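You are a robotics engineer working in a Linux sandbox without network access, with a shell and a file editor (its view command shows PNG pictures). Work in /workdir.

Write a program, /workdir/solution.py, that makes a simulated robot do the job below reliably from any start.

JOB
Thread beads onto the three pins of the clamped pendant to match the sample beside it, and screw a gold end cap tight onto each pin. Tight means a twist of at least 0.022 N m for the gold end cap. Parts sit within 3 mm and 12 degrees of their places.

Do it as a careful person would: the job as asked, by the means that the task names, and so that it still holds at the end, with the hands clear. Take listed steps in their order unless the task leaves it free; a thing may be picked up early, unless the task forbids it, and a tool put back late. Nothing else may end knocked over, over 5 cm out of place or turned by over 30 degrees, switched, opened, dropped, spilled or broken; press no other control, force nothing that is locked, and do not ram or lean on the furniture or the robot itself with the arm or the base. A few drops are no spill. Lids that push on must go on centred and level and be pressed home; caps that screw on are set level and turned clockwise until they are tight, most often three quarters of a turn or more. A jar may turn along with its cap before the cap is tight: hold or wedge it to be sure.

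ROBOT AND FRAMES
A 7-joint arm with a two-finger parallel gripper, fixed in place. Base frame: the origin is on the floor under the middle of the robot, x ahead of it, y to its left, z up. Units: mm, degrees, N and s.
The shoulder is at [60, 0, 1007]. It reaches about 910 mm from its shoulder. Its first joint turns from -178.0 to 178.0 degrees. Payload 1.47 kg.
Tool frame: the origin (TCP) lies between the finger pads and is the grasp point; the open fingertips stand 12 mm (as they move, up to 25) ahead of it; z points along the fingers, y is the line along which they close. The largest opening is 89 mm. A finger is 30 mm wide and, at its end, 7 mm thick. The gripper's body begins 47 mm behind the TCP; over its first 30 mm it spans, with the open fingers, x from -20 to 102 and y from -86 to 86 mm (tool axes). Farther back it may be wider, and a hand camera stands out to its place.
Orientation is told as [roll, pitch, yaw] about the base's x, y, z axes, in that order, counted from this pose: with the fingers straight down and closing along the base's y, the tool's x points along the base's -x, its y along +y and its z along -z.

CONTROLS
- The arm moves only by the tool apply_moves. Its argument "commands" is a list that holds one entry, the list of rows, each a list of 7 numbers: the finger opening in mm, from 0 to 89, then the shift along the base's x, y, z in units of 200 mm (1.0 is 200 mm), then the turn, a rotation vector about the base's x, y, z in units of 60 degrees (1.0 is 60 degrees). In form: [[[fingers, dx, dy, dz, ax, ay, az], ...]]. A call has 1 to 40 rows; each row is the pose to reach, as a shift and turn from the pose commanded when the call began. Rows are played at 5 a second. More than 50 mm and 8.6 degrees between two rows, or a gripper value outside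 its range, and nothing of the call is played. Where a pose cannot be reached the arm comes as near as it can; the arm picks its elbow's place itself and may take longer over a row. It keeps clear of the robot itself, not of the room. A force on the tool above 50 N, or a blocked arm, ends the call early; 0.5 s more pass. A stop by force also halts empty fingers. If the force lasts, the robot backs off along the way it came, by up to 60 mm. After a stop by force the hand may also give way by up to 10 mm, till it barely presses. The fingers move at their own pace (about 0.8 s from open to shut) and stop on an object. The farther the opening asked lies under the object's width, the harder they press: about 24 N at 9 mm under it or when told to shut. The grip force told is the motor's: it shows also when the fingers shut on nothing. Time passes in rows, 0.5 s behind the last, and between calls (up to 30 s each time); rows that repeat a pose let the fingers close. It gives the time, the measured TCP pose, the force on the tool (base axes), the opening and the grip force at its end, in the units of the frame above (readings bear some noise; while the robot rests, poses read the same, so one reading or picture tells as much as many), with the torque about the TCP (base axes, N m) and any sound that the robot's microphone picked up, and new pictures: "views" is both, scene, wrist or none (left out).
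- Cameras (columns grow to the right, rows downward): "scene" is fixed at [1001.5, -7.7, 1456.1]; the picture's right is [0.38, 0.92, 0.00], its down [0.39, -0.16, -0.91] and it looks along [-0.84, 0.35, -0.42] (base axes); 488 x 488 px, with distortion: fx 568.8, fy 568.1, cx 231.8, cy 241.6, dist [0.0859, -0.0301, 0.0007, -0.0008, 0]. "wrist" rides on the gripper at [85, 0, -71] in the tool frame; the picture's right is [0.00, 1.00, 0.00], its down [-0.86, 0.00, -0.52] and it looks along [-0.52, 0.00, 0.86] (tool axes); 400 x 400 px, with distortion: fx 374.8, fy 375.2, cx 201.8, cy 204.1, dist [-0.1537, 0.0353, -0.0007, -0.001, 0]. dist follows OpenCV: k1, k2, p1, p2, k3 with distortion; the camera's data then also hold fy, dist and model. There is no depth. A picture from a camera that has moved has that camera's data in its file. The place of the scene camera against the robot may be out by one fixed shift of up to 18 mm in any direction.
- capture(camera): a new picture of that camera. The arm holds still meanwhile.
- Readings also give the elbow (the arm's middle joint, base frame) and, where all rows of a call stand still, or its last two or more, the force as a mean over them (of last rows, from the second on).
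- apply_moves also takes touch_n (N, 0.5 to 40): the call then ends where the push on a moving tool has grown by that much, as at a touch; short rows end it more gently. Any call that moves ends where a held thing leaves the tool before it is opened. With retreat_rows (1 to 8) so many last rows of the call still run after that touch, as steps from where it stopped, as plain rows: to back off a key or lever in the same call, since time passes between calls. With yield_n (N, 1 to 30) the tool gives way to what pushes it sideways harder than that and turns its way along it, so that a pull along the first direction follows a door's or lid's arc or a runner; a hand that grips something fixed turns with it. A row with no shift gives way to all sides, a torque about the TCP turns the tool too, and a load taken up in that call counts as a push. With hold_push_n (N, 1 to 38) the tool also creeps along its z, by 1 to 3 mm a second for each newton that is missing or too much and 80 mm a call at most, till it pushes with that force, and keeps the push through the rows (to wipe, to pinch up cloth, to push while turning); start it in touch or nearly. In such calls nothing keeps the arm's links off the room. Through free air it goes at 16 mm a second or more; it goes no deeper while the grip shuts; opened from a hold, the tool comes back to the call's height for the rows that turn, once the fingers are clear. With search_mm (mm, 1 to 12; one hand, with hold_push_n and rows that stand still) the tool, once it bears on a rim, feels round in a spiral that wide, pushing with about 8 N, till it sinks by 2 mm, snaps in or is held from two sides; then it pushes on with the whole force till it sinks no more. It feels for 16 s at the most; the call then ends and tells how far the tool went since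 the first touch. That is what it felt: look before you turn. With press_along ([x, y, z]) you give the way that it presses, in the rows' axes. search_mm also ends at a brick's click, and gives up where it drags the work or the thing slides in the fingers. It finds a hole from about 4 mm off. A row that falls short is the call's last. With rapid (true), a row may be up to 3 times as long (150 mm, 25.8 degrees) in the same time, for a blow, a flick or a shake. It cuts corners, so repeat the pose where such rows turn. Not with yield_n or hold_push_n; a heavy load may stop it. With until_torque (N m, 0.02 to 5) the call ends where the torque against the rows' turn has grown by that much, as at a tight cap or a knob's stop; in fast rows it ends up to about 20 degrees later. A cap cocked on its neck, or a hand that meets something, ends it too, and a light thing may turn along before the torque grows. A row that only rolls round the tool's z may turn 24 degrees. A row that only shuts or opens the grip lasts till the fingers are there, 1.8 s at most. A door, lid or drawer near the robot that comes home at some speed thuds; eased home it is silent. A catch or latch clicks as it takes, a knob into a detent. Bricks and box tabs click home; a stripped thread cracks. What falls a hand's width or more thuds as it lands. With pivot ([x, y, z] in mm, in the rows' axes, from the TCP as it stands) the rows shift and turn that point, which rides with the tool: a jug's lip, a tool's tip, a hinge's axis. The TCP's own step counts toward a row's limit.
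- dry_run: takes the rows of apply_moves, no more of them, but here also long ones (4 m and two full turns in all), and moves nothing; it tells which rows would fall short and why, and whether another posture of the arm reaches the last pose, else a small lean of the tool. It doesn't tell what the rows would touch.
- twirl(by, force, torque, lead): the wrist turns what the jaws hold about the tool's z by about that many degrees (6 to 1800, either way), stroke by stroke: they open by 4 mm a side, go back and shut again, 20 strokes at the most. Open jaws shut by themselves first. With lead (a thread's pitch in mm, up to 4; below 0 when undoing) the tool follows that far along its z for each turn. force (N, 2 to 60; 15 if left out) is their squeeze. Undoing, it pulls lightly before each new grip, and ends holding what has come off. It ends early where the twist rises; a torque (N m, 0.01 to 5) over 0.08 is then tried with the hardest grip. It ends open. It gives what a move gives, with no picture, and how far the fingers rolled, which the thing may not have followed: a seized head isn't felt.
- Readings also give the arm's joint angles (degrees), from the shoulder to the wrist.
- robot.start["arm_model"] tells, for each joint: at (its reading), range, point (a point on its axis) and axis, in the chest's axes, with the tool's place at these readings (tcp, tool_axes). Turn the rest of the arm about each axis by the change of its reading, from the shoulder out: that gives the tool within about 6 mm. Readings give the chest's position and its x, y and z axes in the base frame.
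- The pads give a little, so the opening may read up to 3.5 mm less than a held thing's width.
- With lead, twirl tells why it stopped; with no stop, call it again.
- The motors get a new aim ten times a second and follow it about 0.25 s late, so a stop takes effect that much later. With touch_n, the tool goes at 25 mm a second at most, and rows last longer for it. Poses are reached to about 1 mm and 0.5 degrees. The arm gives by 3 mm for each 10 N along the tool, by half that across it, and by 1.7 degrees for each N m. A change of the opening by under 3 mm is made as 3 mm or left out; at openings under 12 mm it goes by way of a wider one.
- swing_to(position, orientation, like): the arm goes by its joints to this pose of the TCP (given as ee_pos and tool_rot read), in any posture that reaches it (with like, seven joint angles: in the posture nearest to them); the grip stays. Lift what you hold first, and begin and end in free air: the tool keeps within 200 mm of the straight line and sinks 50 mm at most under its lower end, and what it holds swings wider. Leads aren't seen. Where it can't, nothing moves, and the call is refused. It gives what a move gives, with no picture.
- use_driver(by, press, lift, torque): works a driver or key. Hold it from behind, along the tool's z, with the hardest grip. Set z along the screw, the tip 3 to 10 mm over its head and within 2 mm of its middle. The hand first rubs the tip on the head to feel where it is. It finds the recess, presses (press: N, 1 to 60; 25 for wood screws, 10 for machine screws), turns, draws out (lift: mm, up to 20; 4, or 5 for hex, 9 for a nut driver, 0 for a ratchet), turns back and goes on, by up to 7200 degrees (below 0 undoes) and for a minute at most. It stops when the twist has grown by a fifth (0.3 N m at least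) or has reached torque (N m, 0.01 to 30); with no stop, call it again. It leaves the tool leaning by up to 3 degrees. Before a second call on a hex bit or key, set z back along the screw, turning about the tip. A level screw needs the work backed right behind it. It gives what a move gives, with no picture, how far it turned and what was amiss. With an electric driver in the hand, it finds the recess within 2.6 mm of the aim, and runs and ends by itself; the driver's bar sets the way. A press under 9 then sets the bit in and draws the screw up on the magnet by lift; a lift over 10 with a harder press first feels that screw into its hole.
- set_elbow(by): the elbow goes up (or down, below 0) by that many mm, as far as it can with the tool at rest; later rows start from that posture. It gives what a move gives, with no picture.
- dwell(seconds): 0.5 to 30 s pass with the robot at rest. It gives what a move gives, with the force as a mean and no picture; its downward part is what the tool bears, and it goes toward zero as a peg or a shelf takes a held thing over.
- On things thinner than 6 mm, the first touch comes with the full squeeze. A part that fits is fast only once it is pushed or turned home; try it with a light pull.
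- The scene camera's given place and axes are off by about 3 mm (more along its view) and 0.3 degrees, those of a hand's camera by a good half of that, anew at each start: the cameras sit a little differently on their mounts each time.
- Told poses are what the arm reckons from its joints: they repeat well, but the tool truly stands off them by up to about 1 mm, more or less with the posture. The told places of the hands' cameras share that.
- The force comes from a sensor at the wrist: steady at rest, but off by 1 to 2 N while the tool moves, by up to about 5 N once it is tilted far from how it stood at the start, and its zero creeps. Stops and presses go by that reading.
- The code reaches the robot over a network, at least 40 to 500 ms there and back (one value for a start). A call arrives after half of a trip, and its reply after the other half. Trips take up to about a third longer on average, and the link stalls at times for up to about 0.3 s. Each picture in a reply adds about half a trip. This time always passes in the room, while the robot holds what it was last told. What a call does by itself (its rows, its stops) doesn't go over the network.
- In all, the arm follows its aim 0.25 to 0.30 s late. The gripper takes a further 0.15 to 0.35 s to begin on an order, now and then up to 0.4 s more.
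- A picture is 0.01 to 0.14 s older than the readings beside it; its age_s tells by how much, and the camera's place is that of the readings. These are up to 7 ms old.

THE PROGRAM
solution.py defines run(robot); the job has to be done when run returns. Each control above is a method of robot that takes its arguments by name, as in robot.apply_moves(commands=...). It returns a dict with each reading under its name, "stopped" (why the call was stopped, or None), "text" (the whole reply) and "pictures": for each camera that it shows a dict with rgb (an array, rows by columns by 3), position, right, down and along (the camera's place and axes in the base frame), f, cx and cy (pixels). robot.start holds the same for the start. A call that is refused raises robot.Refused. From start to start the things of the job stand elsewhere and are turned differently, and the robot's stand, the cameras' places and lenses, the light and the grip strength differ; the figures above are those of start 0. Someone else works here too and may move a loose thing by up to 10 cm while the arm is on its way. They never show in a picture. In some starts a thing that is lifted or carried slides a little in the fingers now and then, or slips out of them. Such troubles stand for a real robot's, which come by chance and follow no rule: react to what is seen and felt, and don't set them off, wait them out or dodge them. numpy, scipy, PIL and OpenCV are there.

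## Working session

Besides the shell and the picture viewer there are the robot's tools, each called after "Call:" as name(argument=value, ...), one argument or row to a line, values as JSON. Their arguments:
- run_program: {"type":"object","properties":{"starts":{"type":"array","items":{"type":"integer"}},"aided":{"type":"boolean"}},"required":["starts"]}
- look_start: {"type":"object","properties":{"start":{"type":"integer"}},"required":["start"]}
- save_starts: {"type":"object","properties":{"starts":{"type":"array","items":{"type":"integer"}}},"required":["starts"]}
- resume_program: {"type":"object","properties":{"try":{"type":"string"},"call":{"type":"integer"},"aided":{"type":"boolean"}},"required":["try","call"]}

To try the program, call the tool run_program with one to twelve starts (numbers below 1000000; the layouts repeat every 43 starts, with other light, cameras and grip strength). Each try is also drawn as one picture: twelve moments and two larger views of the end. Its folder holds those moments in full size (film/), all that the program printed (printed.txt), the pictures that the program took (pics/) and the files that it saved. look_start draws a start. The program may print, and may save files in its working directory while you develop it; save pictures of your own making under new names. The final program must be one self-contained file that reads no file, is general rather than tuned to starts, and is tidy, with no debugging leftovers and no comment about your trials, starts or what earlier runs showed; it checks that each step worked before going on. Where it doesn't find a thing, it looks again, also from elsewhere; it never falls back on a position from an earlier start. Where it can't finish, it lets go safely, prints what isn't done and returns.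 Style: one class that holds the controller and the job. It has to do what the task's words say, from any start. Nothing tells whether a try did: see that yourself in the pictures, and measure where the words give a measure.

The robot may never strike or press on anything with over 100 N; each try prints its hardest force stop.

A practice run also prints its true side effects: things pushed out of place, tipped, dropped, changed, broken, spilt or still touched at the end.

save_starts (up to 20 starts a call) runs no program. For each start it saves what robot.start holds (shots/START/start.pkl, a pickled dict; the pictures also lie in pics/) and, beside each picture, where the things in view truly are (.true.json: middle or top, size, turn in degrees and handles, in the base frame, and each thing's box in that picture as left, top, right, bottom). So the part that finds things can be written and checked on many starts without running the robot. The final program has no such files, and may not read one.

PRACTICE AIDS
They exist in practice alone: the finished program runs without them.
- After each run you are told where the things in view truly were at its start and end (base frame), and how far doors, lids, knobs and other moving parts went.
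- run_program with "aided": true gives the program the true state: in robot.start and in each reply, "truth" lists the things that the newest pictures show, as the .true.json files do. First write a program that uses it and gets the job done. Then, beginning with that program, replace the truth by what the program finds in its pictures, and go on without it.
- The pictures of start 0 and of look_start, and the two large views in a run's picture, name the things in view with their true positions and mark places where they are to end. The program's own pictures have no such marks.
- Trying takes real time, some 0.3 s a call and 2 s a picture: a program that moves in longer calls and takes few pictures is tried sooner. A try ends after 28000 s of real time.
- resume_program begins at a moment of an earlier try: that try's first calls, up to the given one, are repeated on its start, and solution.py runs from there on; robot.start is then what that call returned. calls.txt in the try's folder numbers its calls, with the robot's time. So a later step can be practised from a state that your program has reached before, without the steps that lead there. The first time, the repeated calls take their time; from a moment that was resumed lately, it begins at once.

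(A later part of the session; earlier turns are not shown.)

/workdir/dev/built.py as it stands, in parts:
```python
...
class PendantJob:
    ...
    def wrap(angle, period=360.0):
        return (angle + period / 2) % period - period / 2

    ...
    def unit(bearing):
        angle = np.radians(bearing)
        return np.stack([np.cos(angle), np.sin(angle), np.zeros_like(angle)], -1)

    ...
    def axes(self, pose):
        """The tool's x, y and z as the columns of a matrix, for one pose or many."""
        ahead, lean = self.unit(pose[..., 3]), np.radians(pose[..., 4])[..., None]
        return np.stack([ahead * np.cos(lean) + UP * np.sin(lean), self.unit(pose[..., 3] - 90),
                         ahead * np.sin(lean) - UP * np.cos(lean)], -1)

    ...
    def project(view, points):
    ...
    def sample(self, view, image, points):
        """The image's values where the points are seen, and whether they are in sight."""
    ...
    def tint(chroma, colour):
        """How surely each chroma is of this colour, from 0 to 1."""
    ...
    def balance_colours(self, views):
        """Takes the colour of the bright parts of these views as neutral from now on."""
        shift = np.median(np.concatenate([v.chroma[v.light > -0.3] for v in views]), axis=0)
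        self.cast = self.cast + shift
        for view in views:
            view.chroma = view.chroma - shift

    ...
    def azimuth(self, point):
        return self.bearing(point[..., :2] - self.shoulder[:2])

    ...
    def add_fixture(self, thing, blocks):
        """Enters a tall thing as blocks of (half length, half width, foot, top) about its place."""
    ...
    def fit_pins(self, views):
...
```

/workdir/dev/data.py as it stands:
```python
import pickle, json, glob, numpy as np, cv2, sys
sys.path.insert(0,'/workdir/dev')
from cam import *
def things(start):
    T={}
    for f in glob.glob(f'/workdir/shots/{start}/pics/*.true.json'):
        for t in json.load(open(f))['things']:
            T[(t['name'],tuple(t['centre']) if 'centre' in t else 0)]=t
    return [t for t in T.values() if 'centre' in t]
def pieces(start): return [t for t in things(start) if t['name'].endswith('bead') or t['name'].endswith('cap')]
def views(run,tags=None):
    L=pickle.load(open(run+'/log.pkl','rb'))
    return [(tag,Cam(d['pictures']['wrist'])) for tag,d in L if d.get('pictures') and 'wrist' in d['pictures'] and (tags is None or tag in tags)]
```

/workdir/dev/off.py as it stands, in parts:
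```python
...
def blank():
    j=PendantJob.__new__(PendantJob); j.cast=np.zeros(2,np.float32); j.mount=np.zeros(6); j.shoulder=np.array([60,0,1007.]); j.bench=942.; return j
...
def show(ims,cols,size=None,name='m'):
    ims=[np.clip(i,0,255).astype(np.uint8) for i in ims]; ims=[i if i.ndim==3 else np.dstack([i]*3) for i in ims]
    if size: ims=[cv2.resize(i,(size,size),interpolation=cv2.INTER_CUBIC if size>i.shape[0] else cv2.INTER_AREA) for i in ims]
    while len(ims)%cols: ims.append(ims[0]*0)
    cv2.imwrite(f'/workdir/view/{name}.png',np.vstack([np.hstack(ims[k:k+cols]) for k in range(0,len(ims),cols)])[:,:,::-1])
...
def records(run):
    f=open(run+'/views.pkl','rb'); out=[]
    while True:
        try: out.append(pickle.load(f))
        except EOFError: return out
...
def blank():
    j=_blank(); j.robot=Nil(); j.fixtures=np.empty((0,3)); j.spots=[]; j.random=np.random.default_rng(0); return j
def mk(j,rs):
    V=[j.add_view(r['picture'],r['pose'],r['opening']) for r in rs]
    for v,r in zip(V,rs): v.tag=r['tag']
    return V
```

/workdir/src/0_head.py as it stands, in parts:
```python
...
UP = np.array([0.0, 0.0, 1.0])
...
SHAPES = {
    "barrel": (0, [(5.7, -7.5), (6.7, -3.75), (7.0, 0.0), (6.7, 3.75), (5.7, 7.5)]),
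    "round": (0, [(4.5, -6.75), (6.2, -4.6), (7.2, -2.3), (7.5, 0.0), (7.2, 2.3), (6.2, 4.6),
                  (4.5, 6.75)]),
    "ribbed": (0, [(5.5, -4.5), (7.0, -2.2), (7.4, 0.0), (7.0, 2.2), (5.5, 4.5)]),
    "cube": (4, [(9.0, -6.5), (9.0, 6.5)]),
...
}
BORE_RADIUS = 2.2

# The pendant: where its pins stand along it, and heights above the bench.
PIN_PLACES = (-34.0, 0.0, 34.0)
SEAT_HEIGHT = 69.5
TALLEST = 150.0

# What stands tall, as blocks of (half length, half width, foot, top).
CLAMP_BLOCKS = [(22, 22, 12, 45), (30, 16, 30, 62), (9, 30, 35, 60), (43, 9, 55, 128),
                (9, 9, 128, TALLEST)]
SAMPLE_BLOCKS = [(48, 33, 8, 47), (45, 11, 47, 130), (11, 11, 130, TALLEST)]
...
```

View /workdir/view/m.png

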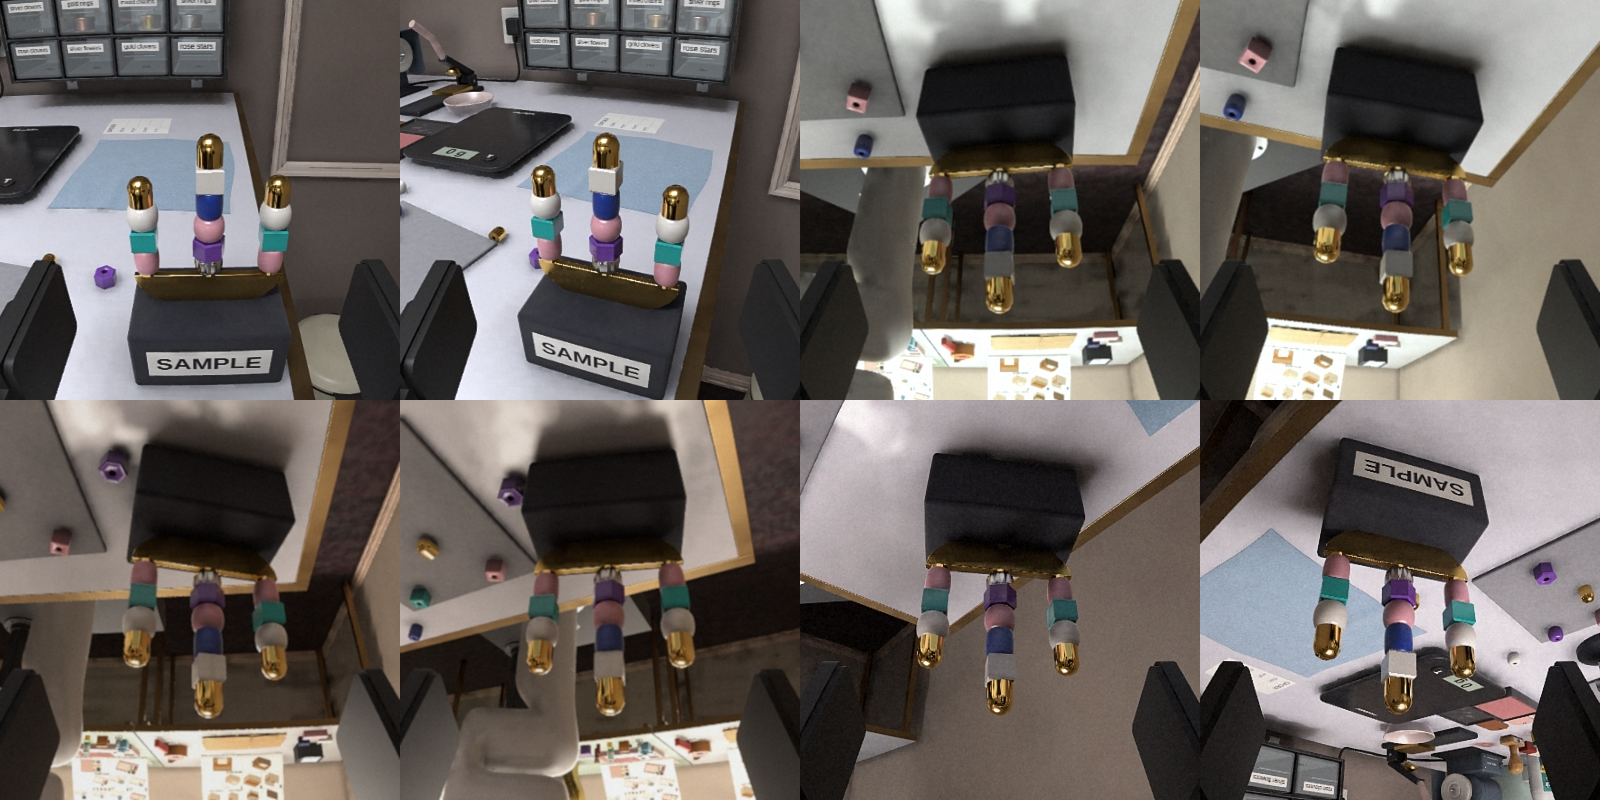

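```bash
cd /workdir/src && cat > 5_fit.py <<'E'
    # ------------------------------------------------------------------ telling pieces apart

    def outline_map(self, view, middle, colour):
        """Rates, on rays from a piece's middle across the line of sight, where its outline may be."""
        distance = np.linalg.norm(middle - view.place)
        sight = (middle - view.place) / distance
        across = np.cross(view.axes[1], sight)
        across /= np.linalg.norm(across)
        plane = np.array([across, np.cross(sight, across)])
        rays = self.unit(RAY_ANGLES)[:, :2] @ plane
        points = middle + rays[:, None] * RAY_STEPS[:, None]
        rgb, seen = self.sample(view, view.rgb, points)
        chroma = ndimage.gaussian_filter1d(self.sample(view, view.chroma, points)[0], 0.6, 0, mode="wrap")
        ground = np.median(chroma[:, RAY_STEPS > 13], axis=(0, 1))
        own = self.tint(chroma - np.clip(ground, -0.03, 0.03), colour) * seen
        gain = np.cumsum(own - 0.45, 1) * RAY_STEPS[1]
        gain -= gain.max(1, keepdims=True)
        edge = np.linalg.norm(ndimage.gaussian_filter1d(rgb, 1.0, 1, order=1), axis=2)
        rating = edge * np.exp(gain / 0.7)
        rating = rating / (rating.max(1, keepdims=True) + 0.3) + 0.1 * np.maximum(gain, -4)
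        return SimpleNamespace(
            view=view, middle=middle, sight=sight, rays=rays, rating=rating,
            weights=np.full(len(rays), 1 / len(rays)),
            normals=self.unit(NORMAL_ANGLES)[:, :2] @ plane - 7.5 / distance * sight)

    def stances(self, guesses):
        """Middles, bore axes and the two directions across them, from rows of
        [x, y, z, bearing of the axis, its tilt, spin about it]."""
        tilt, spin = np.radians(guesses[:, 4:5]), np.radians(guesses[:, 5:6])
        ahead, left = self.unit(guesses[:, 3]), self.unit(guesses[:, 3] + 90)
        axis, down = ahead * np.sin(tilt) + UP * np.cos(tilt), ahead * np.cos(tilt) - UP * np.sin(tilt)
        return (guesses[:, :3], axis, down * np.cos(spin) + left * np.sin(spin),
                left * np.cos(spin) - down * np.sin(spin))

    def extent(self, shape, guesses, directions):
        """How far each guessed piece reaches from its middle in each direction."""
        sides, outline = SHAPES[shape]
        along, flat, other = (v @ directions.T for v in self.stances(guesses)[1:])
        spread = np.hypot(flat, other)
        if sides:
            sector = 2 * np.pi / sides
            spread = spread * np.cos(np.arctan2(other, flat) % sector - sector / 2)
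        return np.maximum.reduce([radius * spread + height * along for radius, height in outline])

    def outline_radii(self, shape, guesses, chart):
        support = (self.extent(shape, guesses, chart.normals)
                   + (guesses[:, :3] - chart.middle) @ chart.normals.T)
        nearness = (1 / np.maximum(support, 0.5)).astype(np.float32)
        return 1 / (nearness[:, NEAR_NORMALS] * NEAR_COSINES).max(2)

    def bore_match(self, shape, guesses, chart):
        """Above zero where the bore should show and is dark, below zero where it is not."""
        middle, axis, flat, other = self.stances(guesses)
        facing = axis @ -chart.sight
        end = middle + axis * np.sign(facing)[:, None] * (SHAPES[shape][1][-1][1] - BORE_SINK)
        circle = self.unit(np.arange(0.0, 360.0, 36.0))
        spokes = circle[:, :1] * flat[:, None] + circle[:, 1:2] * other[:, None]
        radii = np.array([BORE_RADIUS - 0.6, BORE_RADIUS + 0.7])[:, None, None]
        light, _ = self.sample(chart.view, chart.view.light, end[:, None, None] + radii * spokes[:, None])
        contrast = np.tanh((light[:, 1] - light[:, 0]) / 0.5).mean(1) - 0.25
        shows = np.clip((np.abs(facing) - 0.2) / 0.3, 0, 1)
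        return contrast * shows * ((facing < 0) | (shape != "cap"))

    def match(self, shape, guesses, charts, bore=0.4):
        """How well each guessed piece explains the pictures; about 1 when it fits."""
        total = 0
        for chart in charts:
            steps = np.minimum(self.outline_radii(shape, guesses, chart), RAY_STEPS[-2]) / RAY_STEPS[1]
            ray, whole = np.arange(len(chart.rays)), steps.astype(int)
            total += (chart.rating[ray, whole] * (whole + 1 - steps)
                      + chart.rating[ray, whole + 1] * (steps - whole)) @ chart.weights
            if bore:
                total += bore * self.bore_match(shape, guesses, chart)
        return total / len(charts)

    def maximise(self, rate, least, most, size=48, rounds=45):
        """Differential evolution within the bounds: the best guess and its rating."""
        flock = self.random.uniform(least, most, (6 * size, len(least)))
        marks = rate(flock)
        kept = np.argsort(-marks)[:size]
        flock, marks = flock[kept], marks[kept]
        for _ in range(rounds):
            leader = flock[np.argsort(-marks)[self.random.integers(size // 5, size=size)]]
            one, other = flock[self.random.integers(size, size=(2, size))]
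            pace = self.random.uniform(0.4, 0.9, (size, 1))
            trial = np.clip(flock + pace * (leader - flock + one - other), least, most)
            trial_marks = rate(trial)
            better = trial_marks > marks
            flock[better], marks[better] = trial[better], trial_marks[better]
        return flock[marks.argmax()], marks.max()

    def fit_shapes(self, spot, views):
        """Fits every shape, standing, leaning and lying, to a spot in near views; best first."""
        charts = [self.outline_map(view, spot.place, spot.colour) for view in views]
        low, high = spot.place - [5, 5, 11], spot.place + [5, 5, 7]
        fits = []
        for shape, (sides, _) in SHAPES.items():
            if (shape == "cap") != (spot.colour == "gold") or (shape == "ribbed" and spot.colour != "pale"):
                continue
            spin = 360 / sides if sides else 0
            ranges = [((0, 0, 0), (0, 0, spin), 0.0), ((0, 14, 0), (360, 50, spin), 0.06)]
            ranges += [((bearing - 10, 90, 0), (bearing + 100, 90, 0), 0.03)
                       for bearing in range(0, 360 if shape == "cap" else 180, 90)]
            for least, most, doubt in ranges:
                guess, mark = self.maximise(lambda g: self.match(shape, g, charts),
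                                            [*low, *least], [*high, *most])
                fits.append(SimpleNamespace(shape=shape, colour=spot.colour, guess=guess,
                                            mark=mark - doubt))
        return sorted(fits, key=lambda fit: -fit.mark)

E
python - <<'E'
s=open('/workdir/src/0_head.py').read()
s=s.replace("BORE_RADIUS = 2.2\n","""BORE_RADIUS = 2.2
BORE_SINK = 0.5

# An outline is traced on rays from the piece's middle, and predicted from its tangents.
RAY_ANGLES = np.arange(0.0, 360.0, 9.0)
RAY_STEPS = np.arange(0.0, 17.0, 0.2)
NORMAL_ANGLES = np.arange(0.0, 360.0, 3.0)
NEAR_NORMALS = (3 * np.arange(40)[:, None] + np.arange(-20, 21)) % 120
NEAR_COSINES = np.cos(np.radians(3.0 * np.arange(-20, 21))).astype(np.float32)
""")
open('/workdir/src/0_head.py','w').write(s)
E
cd ../dev; cat >> off.py <<'E'
import re, json, os
def setup(run):
    """Replays the set-up of a run offline; gives the job and the close-view pairs."""
    rs=records(run); j=blank(); log=open(run+'/calls.log').read()
    m=re.search(r'# clamp namespace\(match=\S+ turn=np.float64\((.*?)\), place=array\(\[(.*?)\]',log)
    j.clamp=SimpleNamespace(turn=float(m[1]),place=np.array(eval(m[2]),float)); j.bench=j.clamp.place[2]
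    j.outward=j.azimuth(j.clamp.place)+j.wrap(j.clamp.turn+90-j.azimuth(j.clamp.place),180)
    j.balance_colours(mk(j,[r for r in rs if 'find_clamp' in r['tag']]))
    import io,contextlib
    with contextlib.redirect_stdout(io.StringIO()): j.fit_pins(mk(j,[r for r in rs if 'measure_pins' in r['tag']]))
    j.add_fixture(j.clamp,CLAMP_BLOCKS)
    m=re.findall(r'# sample namespace\(match=\S+ turn=np.float64\((.*?)\), place=array\(\[(.*?)\]',log)[-1]
    j.model=SimpleNamespace(turn=float(m[0]),place=np.array(eval(m[1]),float)); j.add_fixture(j.model,SAMPLE_BLOCKS)
    j.log=log; j.rs=rs
    return j
def pairs(j):
    out=[]
    for m in re.finditer(r'# spot (\w+) \[(.*?)\] (\S+)\n((?:(?!# spot).*\n)*)',j.log):
        ks=[int(k) for k in re.findall(r'# view (\d+)',m[4])]
        if 'travel short' in m[4] or len(ks)<2: continue
        out.append((SimpleNamespace(colour=m[1],place=np.array(m[2].split(),float),strength=float(m[3])),ks[:2]))
    return out
def overlay(j,fit,view,size=160,half=16):
    mid=fit.guess[:3]; ch=j.outline_map(view,mid,fit.colour); s=375/np.linalg.norm(mid-view.place); c=j.project(view,mid); k=size/(2*half*s)
    M=np.array([[k,0,size/2-k*c[0]],[0,k,size/2-k*c[1]]]); im=cv2.warpAffine(view.rgb,M,(size,size),flags=cv2.INTER_CUBIC); im=np.clip(im*(190/np.percentile(im,97)),0,255).astype(np.uint8)
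    P=mid+ch.rays*j.outline_radii(fit.shape,fit.guess[None],ch)[0][:,None]
    for p in j.project(view,P)@M[:,:2].T+M[:,2]: cv2.circle(im,(int(p[0]*8),int(p[1]*8)),4,(0,255,0),-1,cv2.LINE_AA,3)
    m,a,f,o=(v[0] for v in j.stances(fit.guess[None])); e=m+a*np.sign(a@-ch.sight)*(SHAPES[fit.shape][1][-1][1]-BORE_SINK)
    for t in np.arange(0,6.28,0.52):
        p=j.project(view,e+BORE_RADIUS*(f*np.cos(t)+o*np.sin(t)))@M[:,:2].T+M[:,2]; cv2.circle(im,(int(p[0]*8),int(p[1]*8)),4,(255,255,0),-1,cv2.LINE_AA,3)
    return im
E
cat > t10.py <<'E'
from off import *
ims=[]
for run in sys.argv[1:]:
    s=int(run.split('start')[1])%43; j=setup('/workdir/runs/'+run); T=pieces(s)
    for spot,ks in pairs(j):
        V=mk(j,[j.rs[k] for k in ks]); t=time.time()
        F=j.fit_shapes(spot,V); f=F[0]; t=time.time()-t
        tr=min(T,key=lambda p:np.linalg.norm(spot.place[:2]-p['centre'][:2])); near=np.linalg.norm(spot.place[:2]-tr['centre'][:2])<9
        alt=[g for g in F if g.shape!=f.shape][:1]; alt2=[g for g in F if g.shape==f.shape and abs(g.guess[4]-f.guess[4])>10][:1]
        print(s,f"{spot.colour:6} {f.shape:9} {f.mark:.2f} {[(a.shape,round(float(a.mark),2)) for a in alt]} {[(round(a.guess[4]),round(float(a.mark),2)) for a in alt2]}",f.guess[3:].round(),'|',(tr['name'][:14],tr['tilt'],tr['yaw'],(f.guess[:3]-tr['centre']).round(1)) if near else '',round(t,1))
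        ims+=[overlay(j,f,v) for v in V]
show(ims[:100],10)
E
python t10.py 016_start2 016_start40 | sed 's/array//'
```

```text
2 purple cube      0.71 [('barrel', 0.7)] [(15, 0.6)] [ 0.  0. 20.] | ('purple hexagon', 0, -105.0, ([ 1.7, -0.3,  0.5])) 0.7
2 blue   barrel    0.98 [('round', 0.72)] [(14, 0.8)] [0. 0. 0.] | ('blue barrel be', 0, 108.0, ([2.1, 0.2, 2.2])) 0.7
2 gold   cap       0.70 [] [(90, 0.58)] [0. 0. 0.] | ('gold end cap', 0, -4.0, ([1.4, 0.9, 2.8])) 0.3
2 gold   cap       0.73 [] [(14, 0.66)] [0. 0. 0.] | ('gold end cap', 0, 28.0, ([1.6, 0.2, 2.7])) 0.3
2 purple round     0.92 [('barrel', 0.84)] [(14, 0.86)] [0. 0. 0.] |  0.7
2 pale   round     0.79 [('ribbed', 0.79)] [(14, 0.76)] [0. 0. 0.] | ('white round be', 0, -92.0, ([ 0.7, -0.5,  1.5])) 0.9
2 pink   barrel    0.94 [('round', 0.85)] [(15, 0.85)] [0. 0. 0.] | ('pink barrel be', 0, -179.0, ([ 2. , -0.2,  1.7])) 0.7
2 teal   cube      0.88 [('barrel', 0.78)] [(14, 0.79)] [ 0.  0. 71.] | ('teal cube bead', 0, -155.0, ([1.7, 0.7, 1.3])) 0.7
2 pink   barrel    0.95 [('round', 0.77)] [(14, 0.78)] [0. 0. 0.] | ('pink barrel be', 0, 180.0, ([1.5, 0.1, 2.3])) 0.7
2 teal   barrel    1.06 [('round', 0.69)] [(14, 0.72)] [0. 0. 0.] | ('teal barrel be', 0, -20.0, ([ 1.4, -0.1,  2.1])) 0.7
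2 gold   cap       0.23 [] [(90, 0.21)] [0. 0. 0.] |  0.3
2 gold   cap       0.78 [] [(14, 0.65)] [0. 0. 0.] | ('gold end cap', 0, 63.0, ([ 1.8, -0.2,  1.4])) 0.3
2 teal   cube      0.83 [('barrel', 0.75)] [(15, 0.73)] [ 0.  0. 80.] | ('teal cube bead', 0, 126.0, ([2.7, 0.5, 1.6])) 0.7
2 gold   cap       0.27 [] [(0, 0.24)] [135.  90.   0.] |  0.3
2 pale   cube      0.87 [('barrel', 0.65)] [(14, 0.79)] [ 0.  0. 14.] | ('white cube bea', 0, -34.0, ([2.5, 0. , 1.6])) 0.9
2 pale   round     0.64 [('cube', 0.58)] [(0, 0.58)] [290.  14.   0.] | ('white round be', 0, -78.0, ([1. , 0.9, 2.6])) 0.9
2 pale   ribbed    0.66 [('barrel', 0.63)] [(14, 0.61)] [0. 0. 0.] | ('silver ribbed ', 0, -78.0, ([-1.4,  0.4,  6.6])) 0.9
40 pink   cube      0.90 [('hexagonal', 0.59)] [(14, 0.76)] [ 0.  0. 63.] | ('pink cube bead', 0, -72.0, ([-1.3,  1.4,  2. ])) 0.7
40 gold   cap       0.62 [] [(46, 0.55)] [ 0. 90.  0.] | ('gold end cap', 90, 92.0, ([0.1, 0.8, 0.7])) 0.3
40 gold   cap       0.81 [] [(14, 0.7)] [0. 0. 0.] | ('gold end cap', 0, 170.0, ([-0.1,  0.2,  2.6])) 0.3
40 pale   cube      0.65 [('hexagonal', 0.61)] [(0, 0.64)] [117.  16.  32.] | ('white round be', 0, 131.0, ([ 0.1, -0.4,  1.6])) 0.9
40 teal   cube      1.00 [('barrel', 0.74)] [(14, 0.78)] [ 0.  0. 68.] | ('teal cube bead', 0, -66.0, ([-0.2,  1. ,  2. ])) 0.7
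40 purple round     0.93 [('barrel', 0.83)] [(14, 0.77)] [0. 0. 0.] |  0.7
40 blue   barrel    0.83 [('round', 0.74)] [(14, 0.78)] [0. 0. 0.] | ('blue barrel be', 0, 7.0, ([0.6, 0.7, 2.5])) 0.7
40 pink   barrel    0.98 [('round', 0.79)] [(14, 0.84)] [0. 0. 0.] | ('pink barrel be', 0, 66.0, ([0.1, 0.4, 1.7])) 0.7
40 pink   cube      0.77 [('hexagonal', 0.66)] [(0, 0.77)] [249.  14.  50.] | ('pink round bea', 0, -69.0, ([-0.1,  1.1,  0.9])) 0.7
40 pale   cube      0.52 [('hexagonal', 0.46)] [(0, 0.48)] [162.  90.   0.] | ('white cube bea', 90, 69.0, ([0.7, 0. , 0.3])) 0.9
40 pink   barrel    0.92 [('cube', 0.65)] [(14, 0.76)] [0. 0. 0.] | ('pink barrel be', 0, -69.0, ([-0.1,  1.6,  2.2])) 0.7
40 teal   barrel    1.06 [('round', 0.83)] [(14, 0.86)] [0. 0. 0.] |  0.7
40 gold   cap       0.75 [] [(14, 0.65)] [0. 0. 0.] | ('gold end cap', 0, -89.0, ([0.8, 0.7, 1.8])) 0.3
40 pale   hexagonal 0.20 [('cube', 0.15)] [(90, 0.11)] [178.  44.  45.] |  0.9
40 teal   cube      0.87 [('barrel', 0.72)] [(14, 0.81)] [ 0.  0. 64.] | ('teal cube bead', 0, -69.0, ([0.5, 0.8, 2.3])) 0.7
40 pale   round     0.66 [('ribbed', 0.65)] [(15, 0.56)] [0. 0. 0.] | ('white round be', 0, 105.0, ([0.4, 0.5, 2.9])) 0.9
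40 pale   ribbed    0.59 [('barrel', 0.58)] [(14, 0.55)] [0. 0. 0.] | ('silver ribbed ', 0, 57.0, ([1.3, 0.6, 2.9])) 0.9
```

View /workdir/view/m.png

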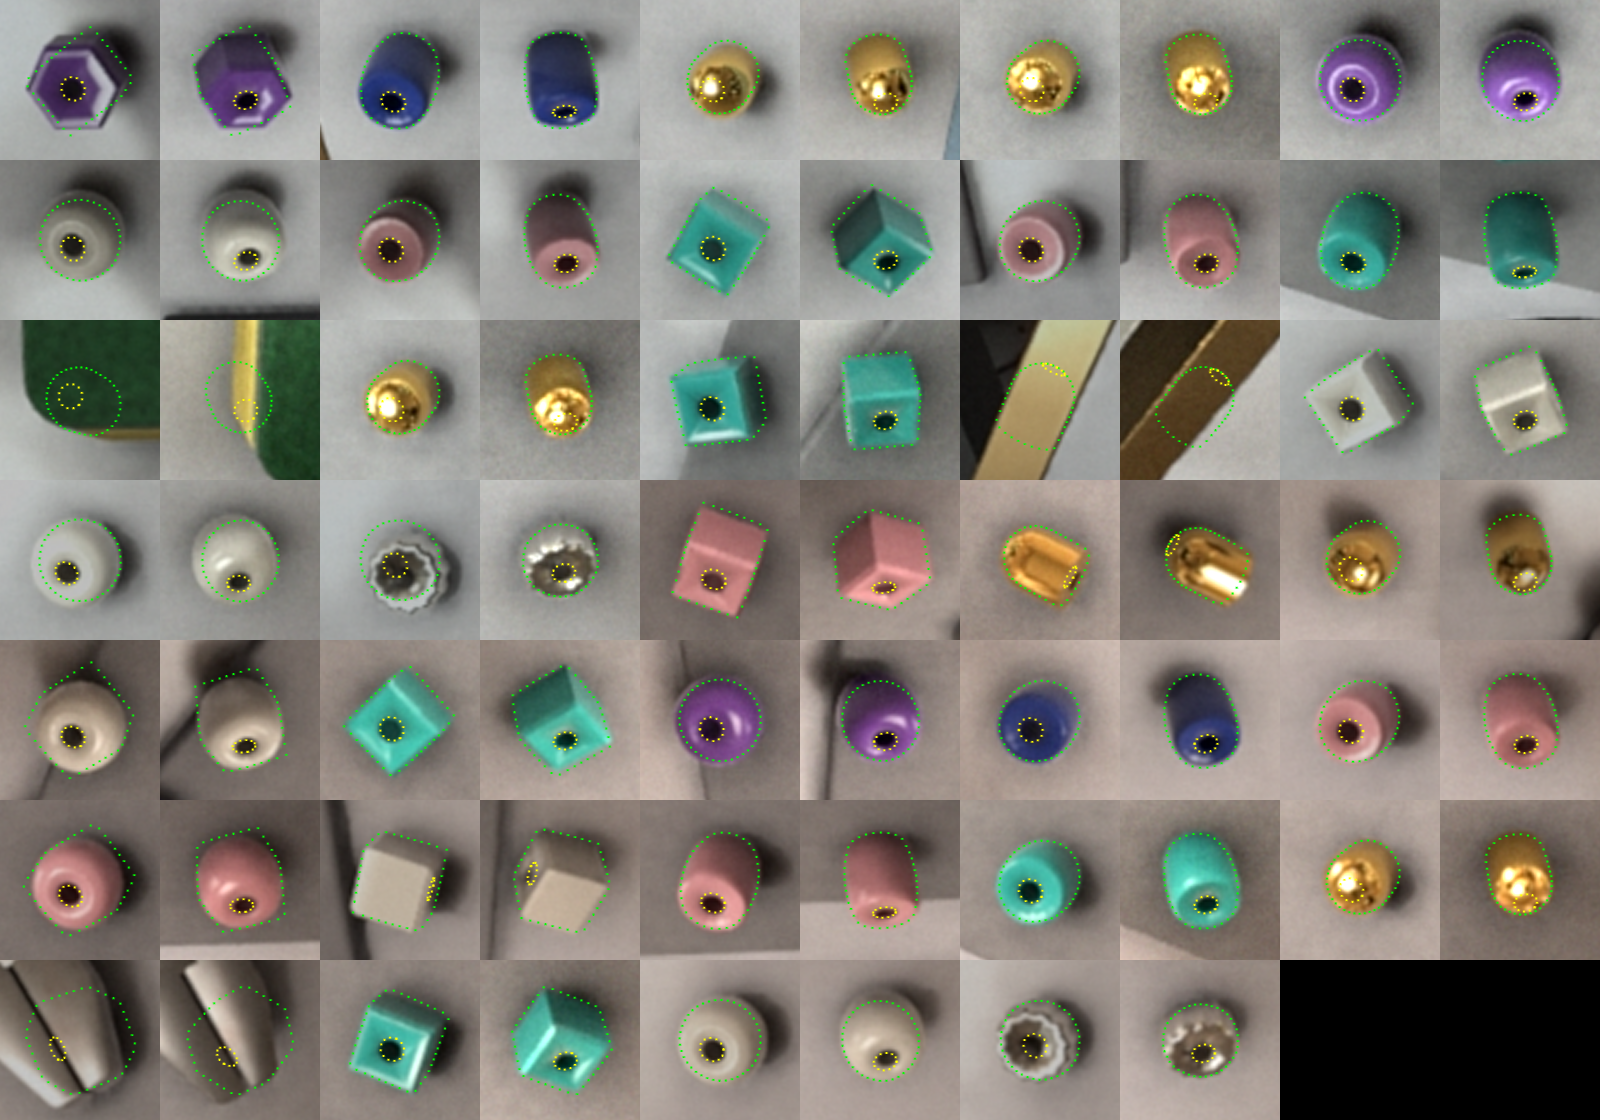

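```bash
cd /workdir/dev; cat > t11.py <<'E'
from off import *
import collections
from scipy.optimize import minimize
D=collections.defaultdict(list)
for run in ('016_start2','016_start40','016_start39'):
    s=int(run.split('start')[1])%43; j=setup('/workdir/runs/'+run); T=pieces(s)
    for spot,ks in pairs(j):
        tr=min(T,key=lambda p:np.linalg.norm(spot.place[:2]-p['centre'][:2]))
        if np.linalg.norm(spot.place[:2]-tr['centre'][:2])<9:
            if tr['tilt'] not in (0,180) or (s==39 and tr['centre'][0]==315): continue
            sh=tr['name'].split()[1].replace('end','cap')
        elif spot.colour=='purple': sh='round'
        else: continue
        V=mk(j,[j.rs[k] for k in ks]); D[sh].append((spot,[j.outline_map(v,spot.place,spot.colour) for v in V],V))
def lathe(R,e,h,p,n=7):
    z=np.linspace(-1,1,n); return [(R-(R-e)*abs(t)**p,t*h) for t in z]
P={'round':(lambda q:(0,lathe(q[0],q[1],q[2],2)),[7.9,5.2,6.8]),'barrel':(lambda q:(0,lathe(q[0],q[1],q[2],2)),[7,5.7,7.5]),
 'ribbed':(lambda q:(0,lathe(q[0],q[1],q[2],2,5)),[7.6,6,4.5]),'cube':(lambda q:(4,[(q[0],-q[1]),(q[0],q[1])]),[9,6.5]),'hexagonal':(lambda q:(6,[(q[0],-q[1]),(q[0],q[1])]),[9.4,6.]),
 'cap':(lambda q:(0,[(q[0],-q[1])]+[(q[0]*np.cos(a),q[1]-q[2]+q[2]*np.sin(a)) for a in np.radians([0,22,45,68,90])]),[6,7,6])}
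for sh,(mkp,q0) in P.items():
    res=[]
    for spot,ch,V in D[sh]:
        SHAPES[sh]=mkp(q0); sides=SHAPES[sh][0]
        g,m=j.maximise(lambda g:j.match(sh,g,ch,0 if sh=='ribbed' else 0.4),[*(spot.place-[5,5,11]),0,0,0],[*(spot.place+[5,5,7]),0,0,360/sides if sides else 0])
        def f(x):
            SHAPES[sh]=mkp(x[4:]); return -j.match(sh,(g+[*x[:3],0,0,x[3]*5])[None],ch,0 if sh=='ribbed' else 0.4)[0]
        x0=np.r_[0,0,0,0,q0]; r=minimize(f,x0,method='Nelder-Mead',options=dict(initial_simplex=np.vstack([x0,x0+0.4*np.eye(len(x0))]),maxfev=900))
        res.append([*r.x[4:],m,-r.fun])
    print(sh,len(res),np.median(res,0),np.std(res,0))
    if sh in('round','hexagonal','ribbed'): print(np.array(res))
ims=[]
for sh in ('ribbed','hexagonal'):
  for spot,ch,V in D[sh]:
    for v in V: ims.append(cv2.getRectSubPix(v.rgb,(64,64),tuple(map(float,j.project(v,spot.place-[0,0,4]))))*1.3)
show(ims,6,256)
E
python t11.py
```

```text
round 9 [8.25 5.7  6.76 0.76 0.95] [0.24 0.4  0.48 0.13 0.09]
[[7.69 5.66 6.58 1.04 1.09]
 [8.11 5.15 5.51 0.87 0.94]
 [8.31 5.8  6.8  0.73 0.92]
 [8.33 5.82 7.22 0.71 0.95]
 [7.79 5.24 6.45 0.99 1.02]
 [8.39 6.16 6.76 0.76 1.12]
 [8.35 5.08 7.04 0.72 0.81]
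 [7.95 5.7  6.61 0.98 1.05]
 [8.25 6.28 7.09 0.73 0.92]]
barrel 9 [6.61 5.96 7.36 0.97 1.03] [0.32 0.14 0.21 0.06 0.04]
ribbed 3 [7.32 5.82 4.57 0.48 0.51] [0.09 0.29 0.49 0.05 0.05]
[[7.44 6.38 3.9  0.5  0.51]
 [7.21 5.82 4.57 0.38 0.4 ]
 [7.32 5.74 5.09 0.48 0.52]]
cube 9 [8.81 5.92 0.87 0.96] [0.24 0.25 0.06 0.06]
hexagonal 2 [8.16 5.88 0.52 0.8 ] [0.39 0.23 0.01 0.  ]
[[7.77 6.12 0.52 0.8 ]
 [8.55 5.65 0.51 0.8 ]]
cap 8 [6.04 7.23 5.46 0.75 0.81] [0.08 0.38 0.63 0.04 0.03]
```

View /workdir/view/m.png

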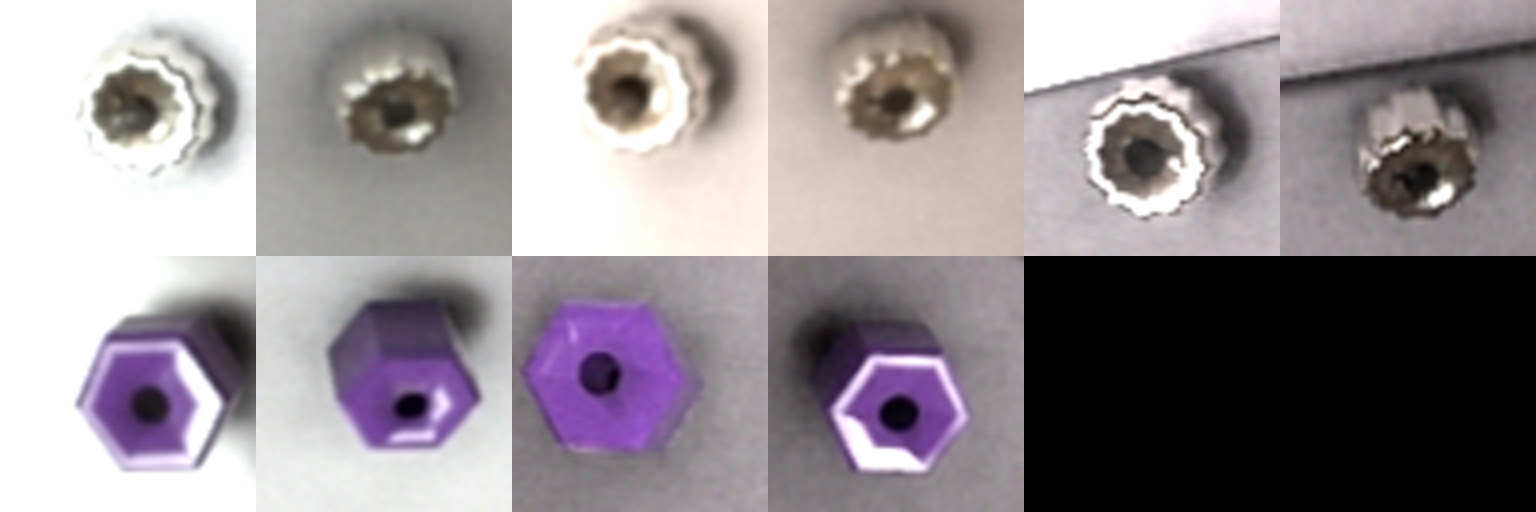

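```bash
cd /workdir; ls; ls src dev; wc -l src/* dev/*; cat dev/build.sh; cat dev/hook.py; cat dev/r1.py
```

```text
__pycache__
dev
pics
runs
shots
solution.py
src
start0
view
dev:
build.sh
built.py
cam.py
data.py
e1.py
e2.py
e3.py
e4.py
e5.py
e6.py
e7.py
e8.py
e9.py
hook.py
lib0.py
mont.py
mont0.py
off.py
r1.py
t1.py
t10.py
t11.py
t2.py
t3.py
t4.py
t5.py
t6.py
t7.py
t8.py
t9.py
tab.py
tab2.py
z.py

src:
0_head.py
1_geom.py
2_vision.py
3_motion.py
4_setup.py
5_fit.py
    77 src/0_head.py
    25 src/1_geom.py
   155 src/2_vision.py
   179 src/3_motion.py
   182 src/4_setup.py
   110 src/5_fit.py
     6 dev/build.sh
   728 dev/built.py
    23 dev/cam.py
    13 dev/data.py
    19 dev/e1.py
    37 dev/e2.py
    21 dev/e3.py
    12 dev/e4.py
    32 dev/e5.py
     9 dev/e6.py
    16 dev/e7.py
    15 dev/e8.py
    17 dev/e9.py
    33 dev/hook.py
    38 dev/lib0.py
     8 dev/mont.py
    11 dev/mont0.py
    68 dev/off.py
    14 dev/r1.py
    10 dev/t1.py
    12 dev/t10.py
    35 dev/t11.py
     9 dev/t2.py
    15 dev/t3.py
     9 dev/t4.py
    16 dev/t5.py
    22 dev/t6.py
    21 dev/t7.py
    19 dev/t8.py
    13 dev/t9.py
    11 dev/tab.py
    14 dev/tab2.py
     8 dev/z.py
  2062 total
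#!/bin/bash
# build.sh runner.py  -> development solution.py ;  build.sh final -> clean solution.py
cd /workdir
if [ "$1" = final ]; then cat src/*.py src/run.txt | grep -v '#dbg' > solution.py
else cat src/*.py dev/hook.py dev/$1 > solution.py; fi
python -m py_compile solution.py && wc -l solution.py


class Tap:
    """Development wrapper: keeps every picture and a short line for every call."""
    def __init__(s, robot):
        import pickle
        s.r, s.start, s.Refused, s.pics, s.tag, s.n = robot, robot.start, robot.Refused, [], '', 0
        s.f = open('calls.log', 'w', buffering=1)
        s.pk = open('views.pkl', 'wb')
        np.set_printoptions(suppress=True, linewidth=200, precision=2)
        global print
        print = s.say
    def say(s, *a):
        s.f.write('# ' + ' '.join(str(x) for x in a) + '\n')
    def keep(s, picture, pose, opening):
        import pickle, sys
        fr = sys._getframe(3); names = []
        while fr and fr.f_code.co_name != 'run':
            names.append(fr.f_code.co_name); fr = fr.f_back
        pickle.dump(dict(picture=picture, pose=np.array(pose), opening=opening, tag=names, call=s.n), s.pk); s.pk.flush()
        s.pics.append(0); s.say('view', len(s.pics) - 1, names[:2])
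    def __getattr__(s, name):
        def call(**kw):
            d = getattr(s.r, name)(**kw); s.n += 1
            o = {k: v for k, v in kw.items() if k not in ('commands', 'views')}
            if 'ee_pos' in d:
                extra = ' '.join(l for l in d['text'].split('\n') if ':' not in l or l.split(':')[0] not in ('clock','ee_pos','tool_rot','contact_force','wrist_torque','gripper_width','gripper_force','joint angles','elbow','chest position','chest axes'))
                if 'joints allow' in extra: extra = extra[:extra.index('joints allow')] + extra[extra.index('joints allow'):].partition(']')[2]
                s.f.write(f"{s.n} {name[:5]} {len(kw['commands'][0]) if 'commands' in kw else ''} {o or ''} t={d['clock']} p={d['ee_pos']} r={d['tool_rot']} F={d['contact_force']} T={d['wrist_torque']} w={d['gripper_width']}/{d['gripper_force']} j={[round(x) for x in d['joint angles']]} e={round(d['elbow'][2])} {d['stopped'] or ''} {extra[:300] if o or d['stopped'] else ''}\n")
            else:
                s.f.write(f"{s.n} {name} {d.get('text','')[:300] if name!='capture' else ''}\n")
            return d
        return call


def run(robot):
    j = PendantJob(Tap(robot))
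    j.find_clamp()
    try: j.measure_pins()
    except RuntimeError as e: print(e)
    j.find_sample()
    j.side_views(j.model)
    print(j.robot.dry_run(commands=[j.rows_for(np.array([j.shifted([0, 0, 30]), j.shifted(400 * j.unit(j.outward))]))]))
    todo = sorted(j.spots, key=lambda p: j.azimuth(p.place))
    for p in todo:
        print('spot', p.colour, p.place, p.strength)
        j.close_views(p.place)
```

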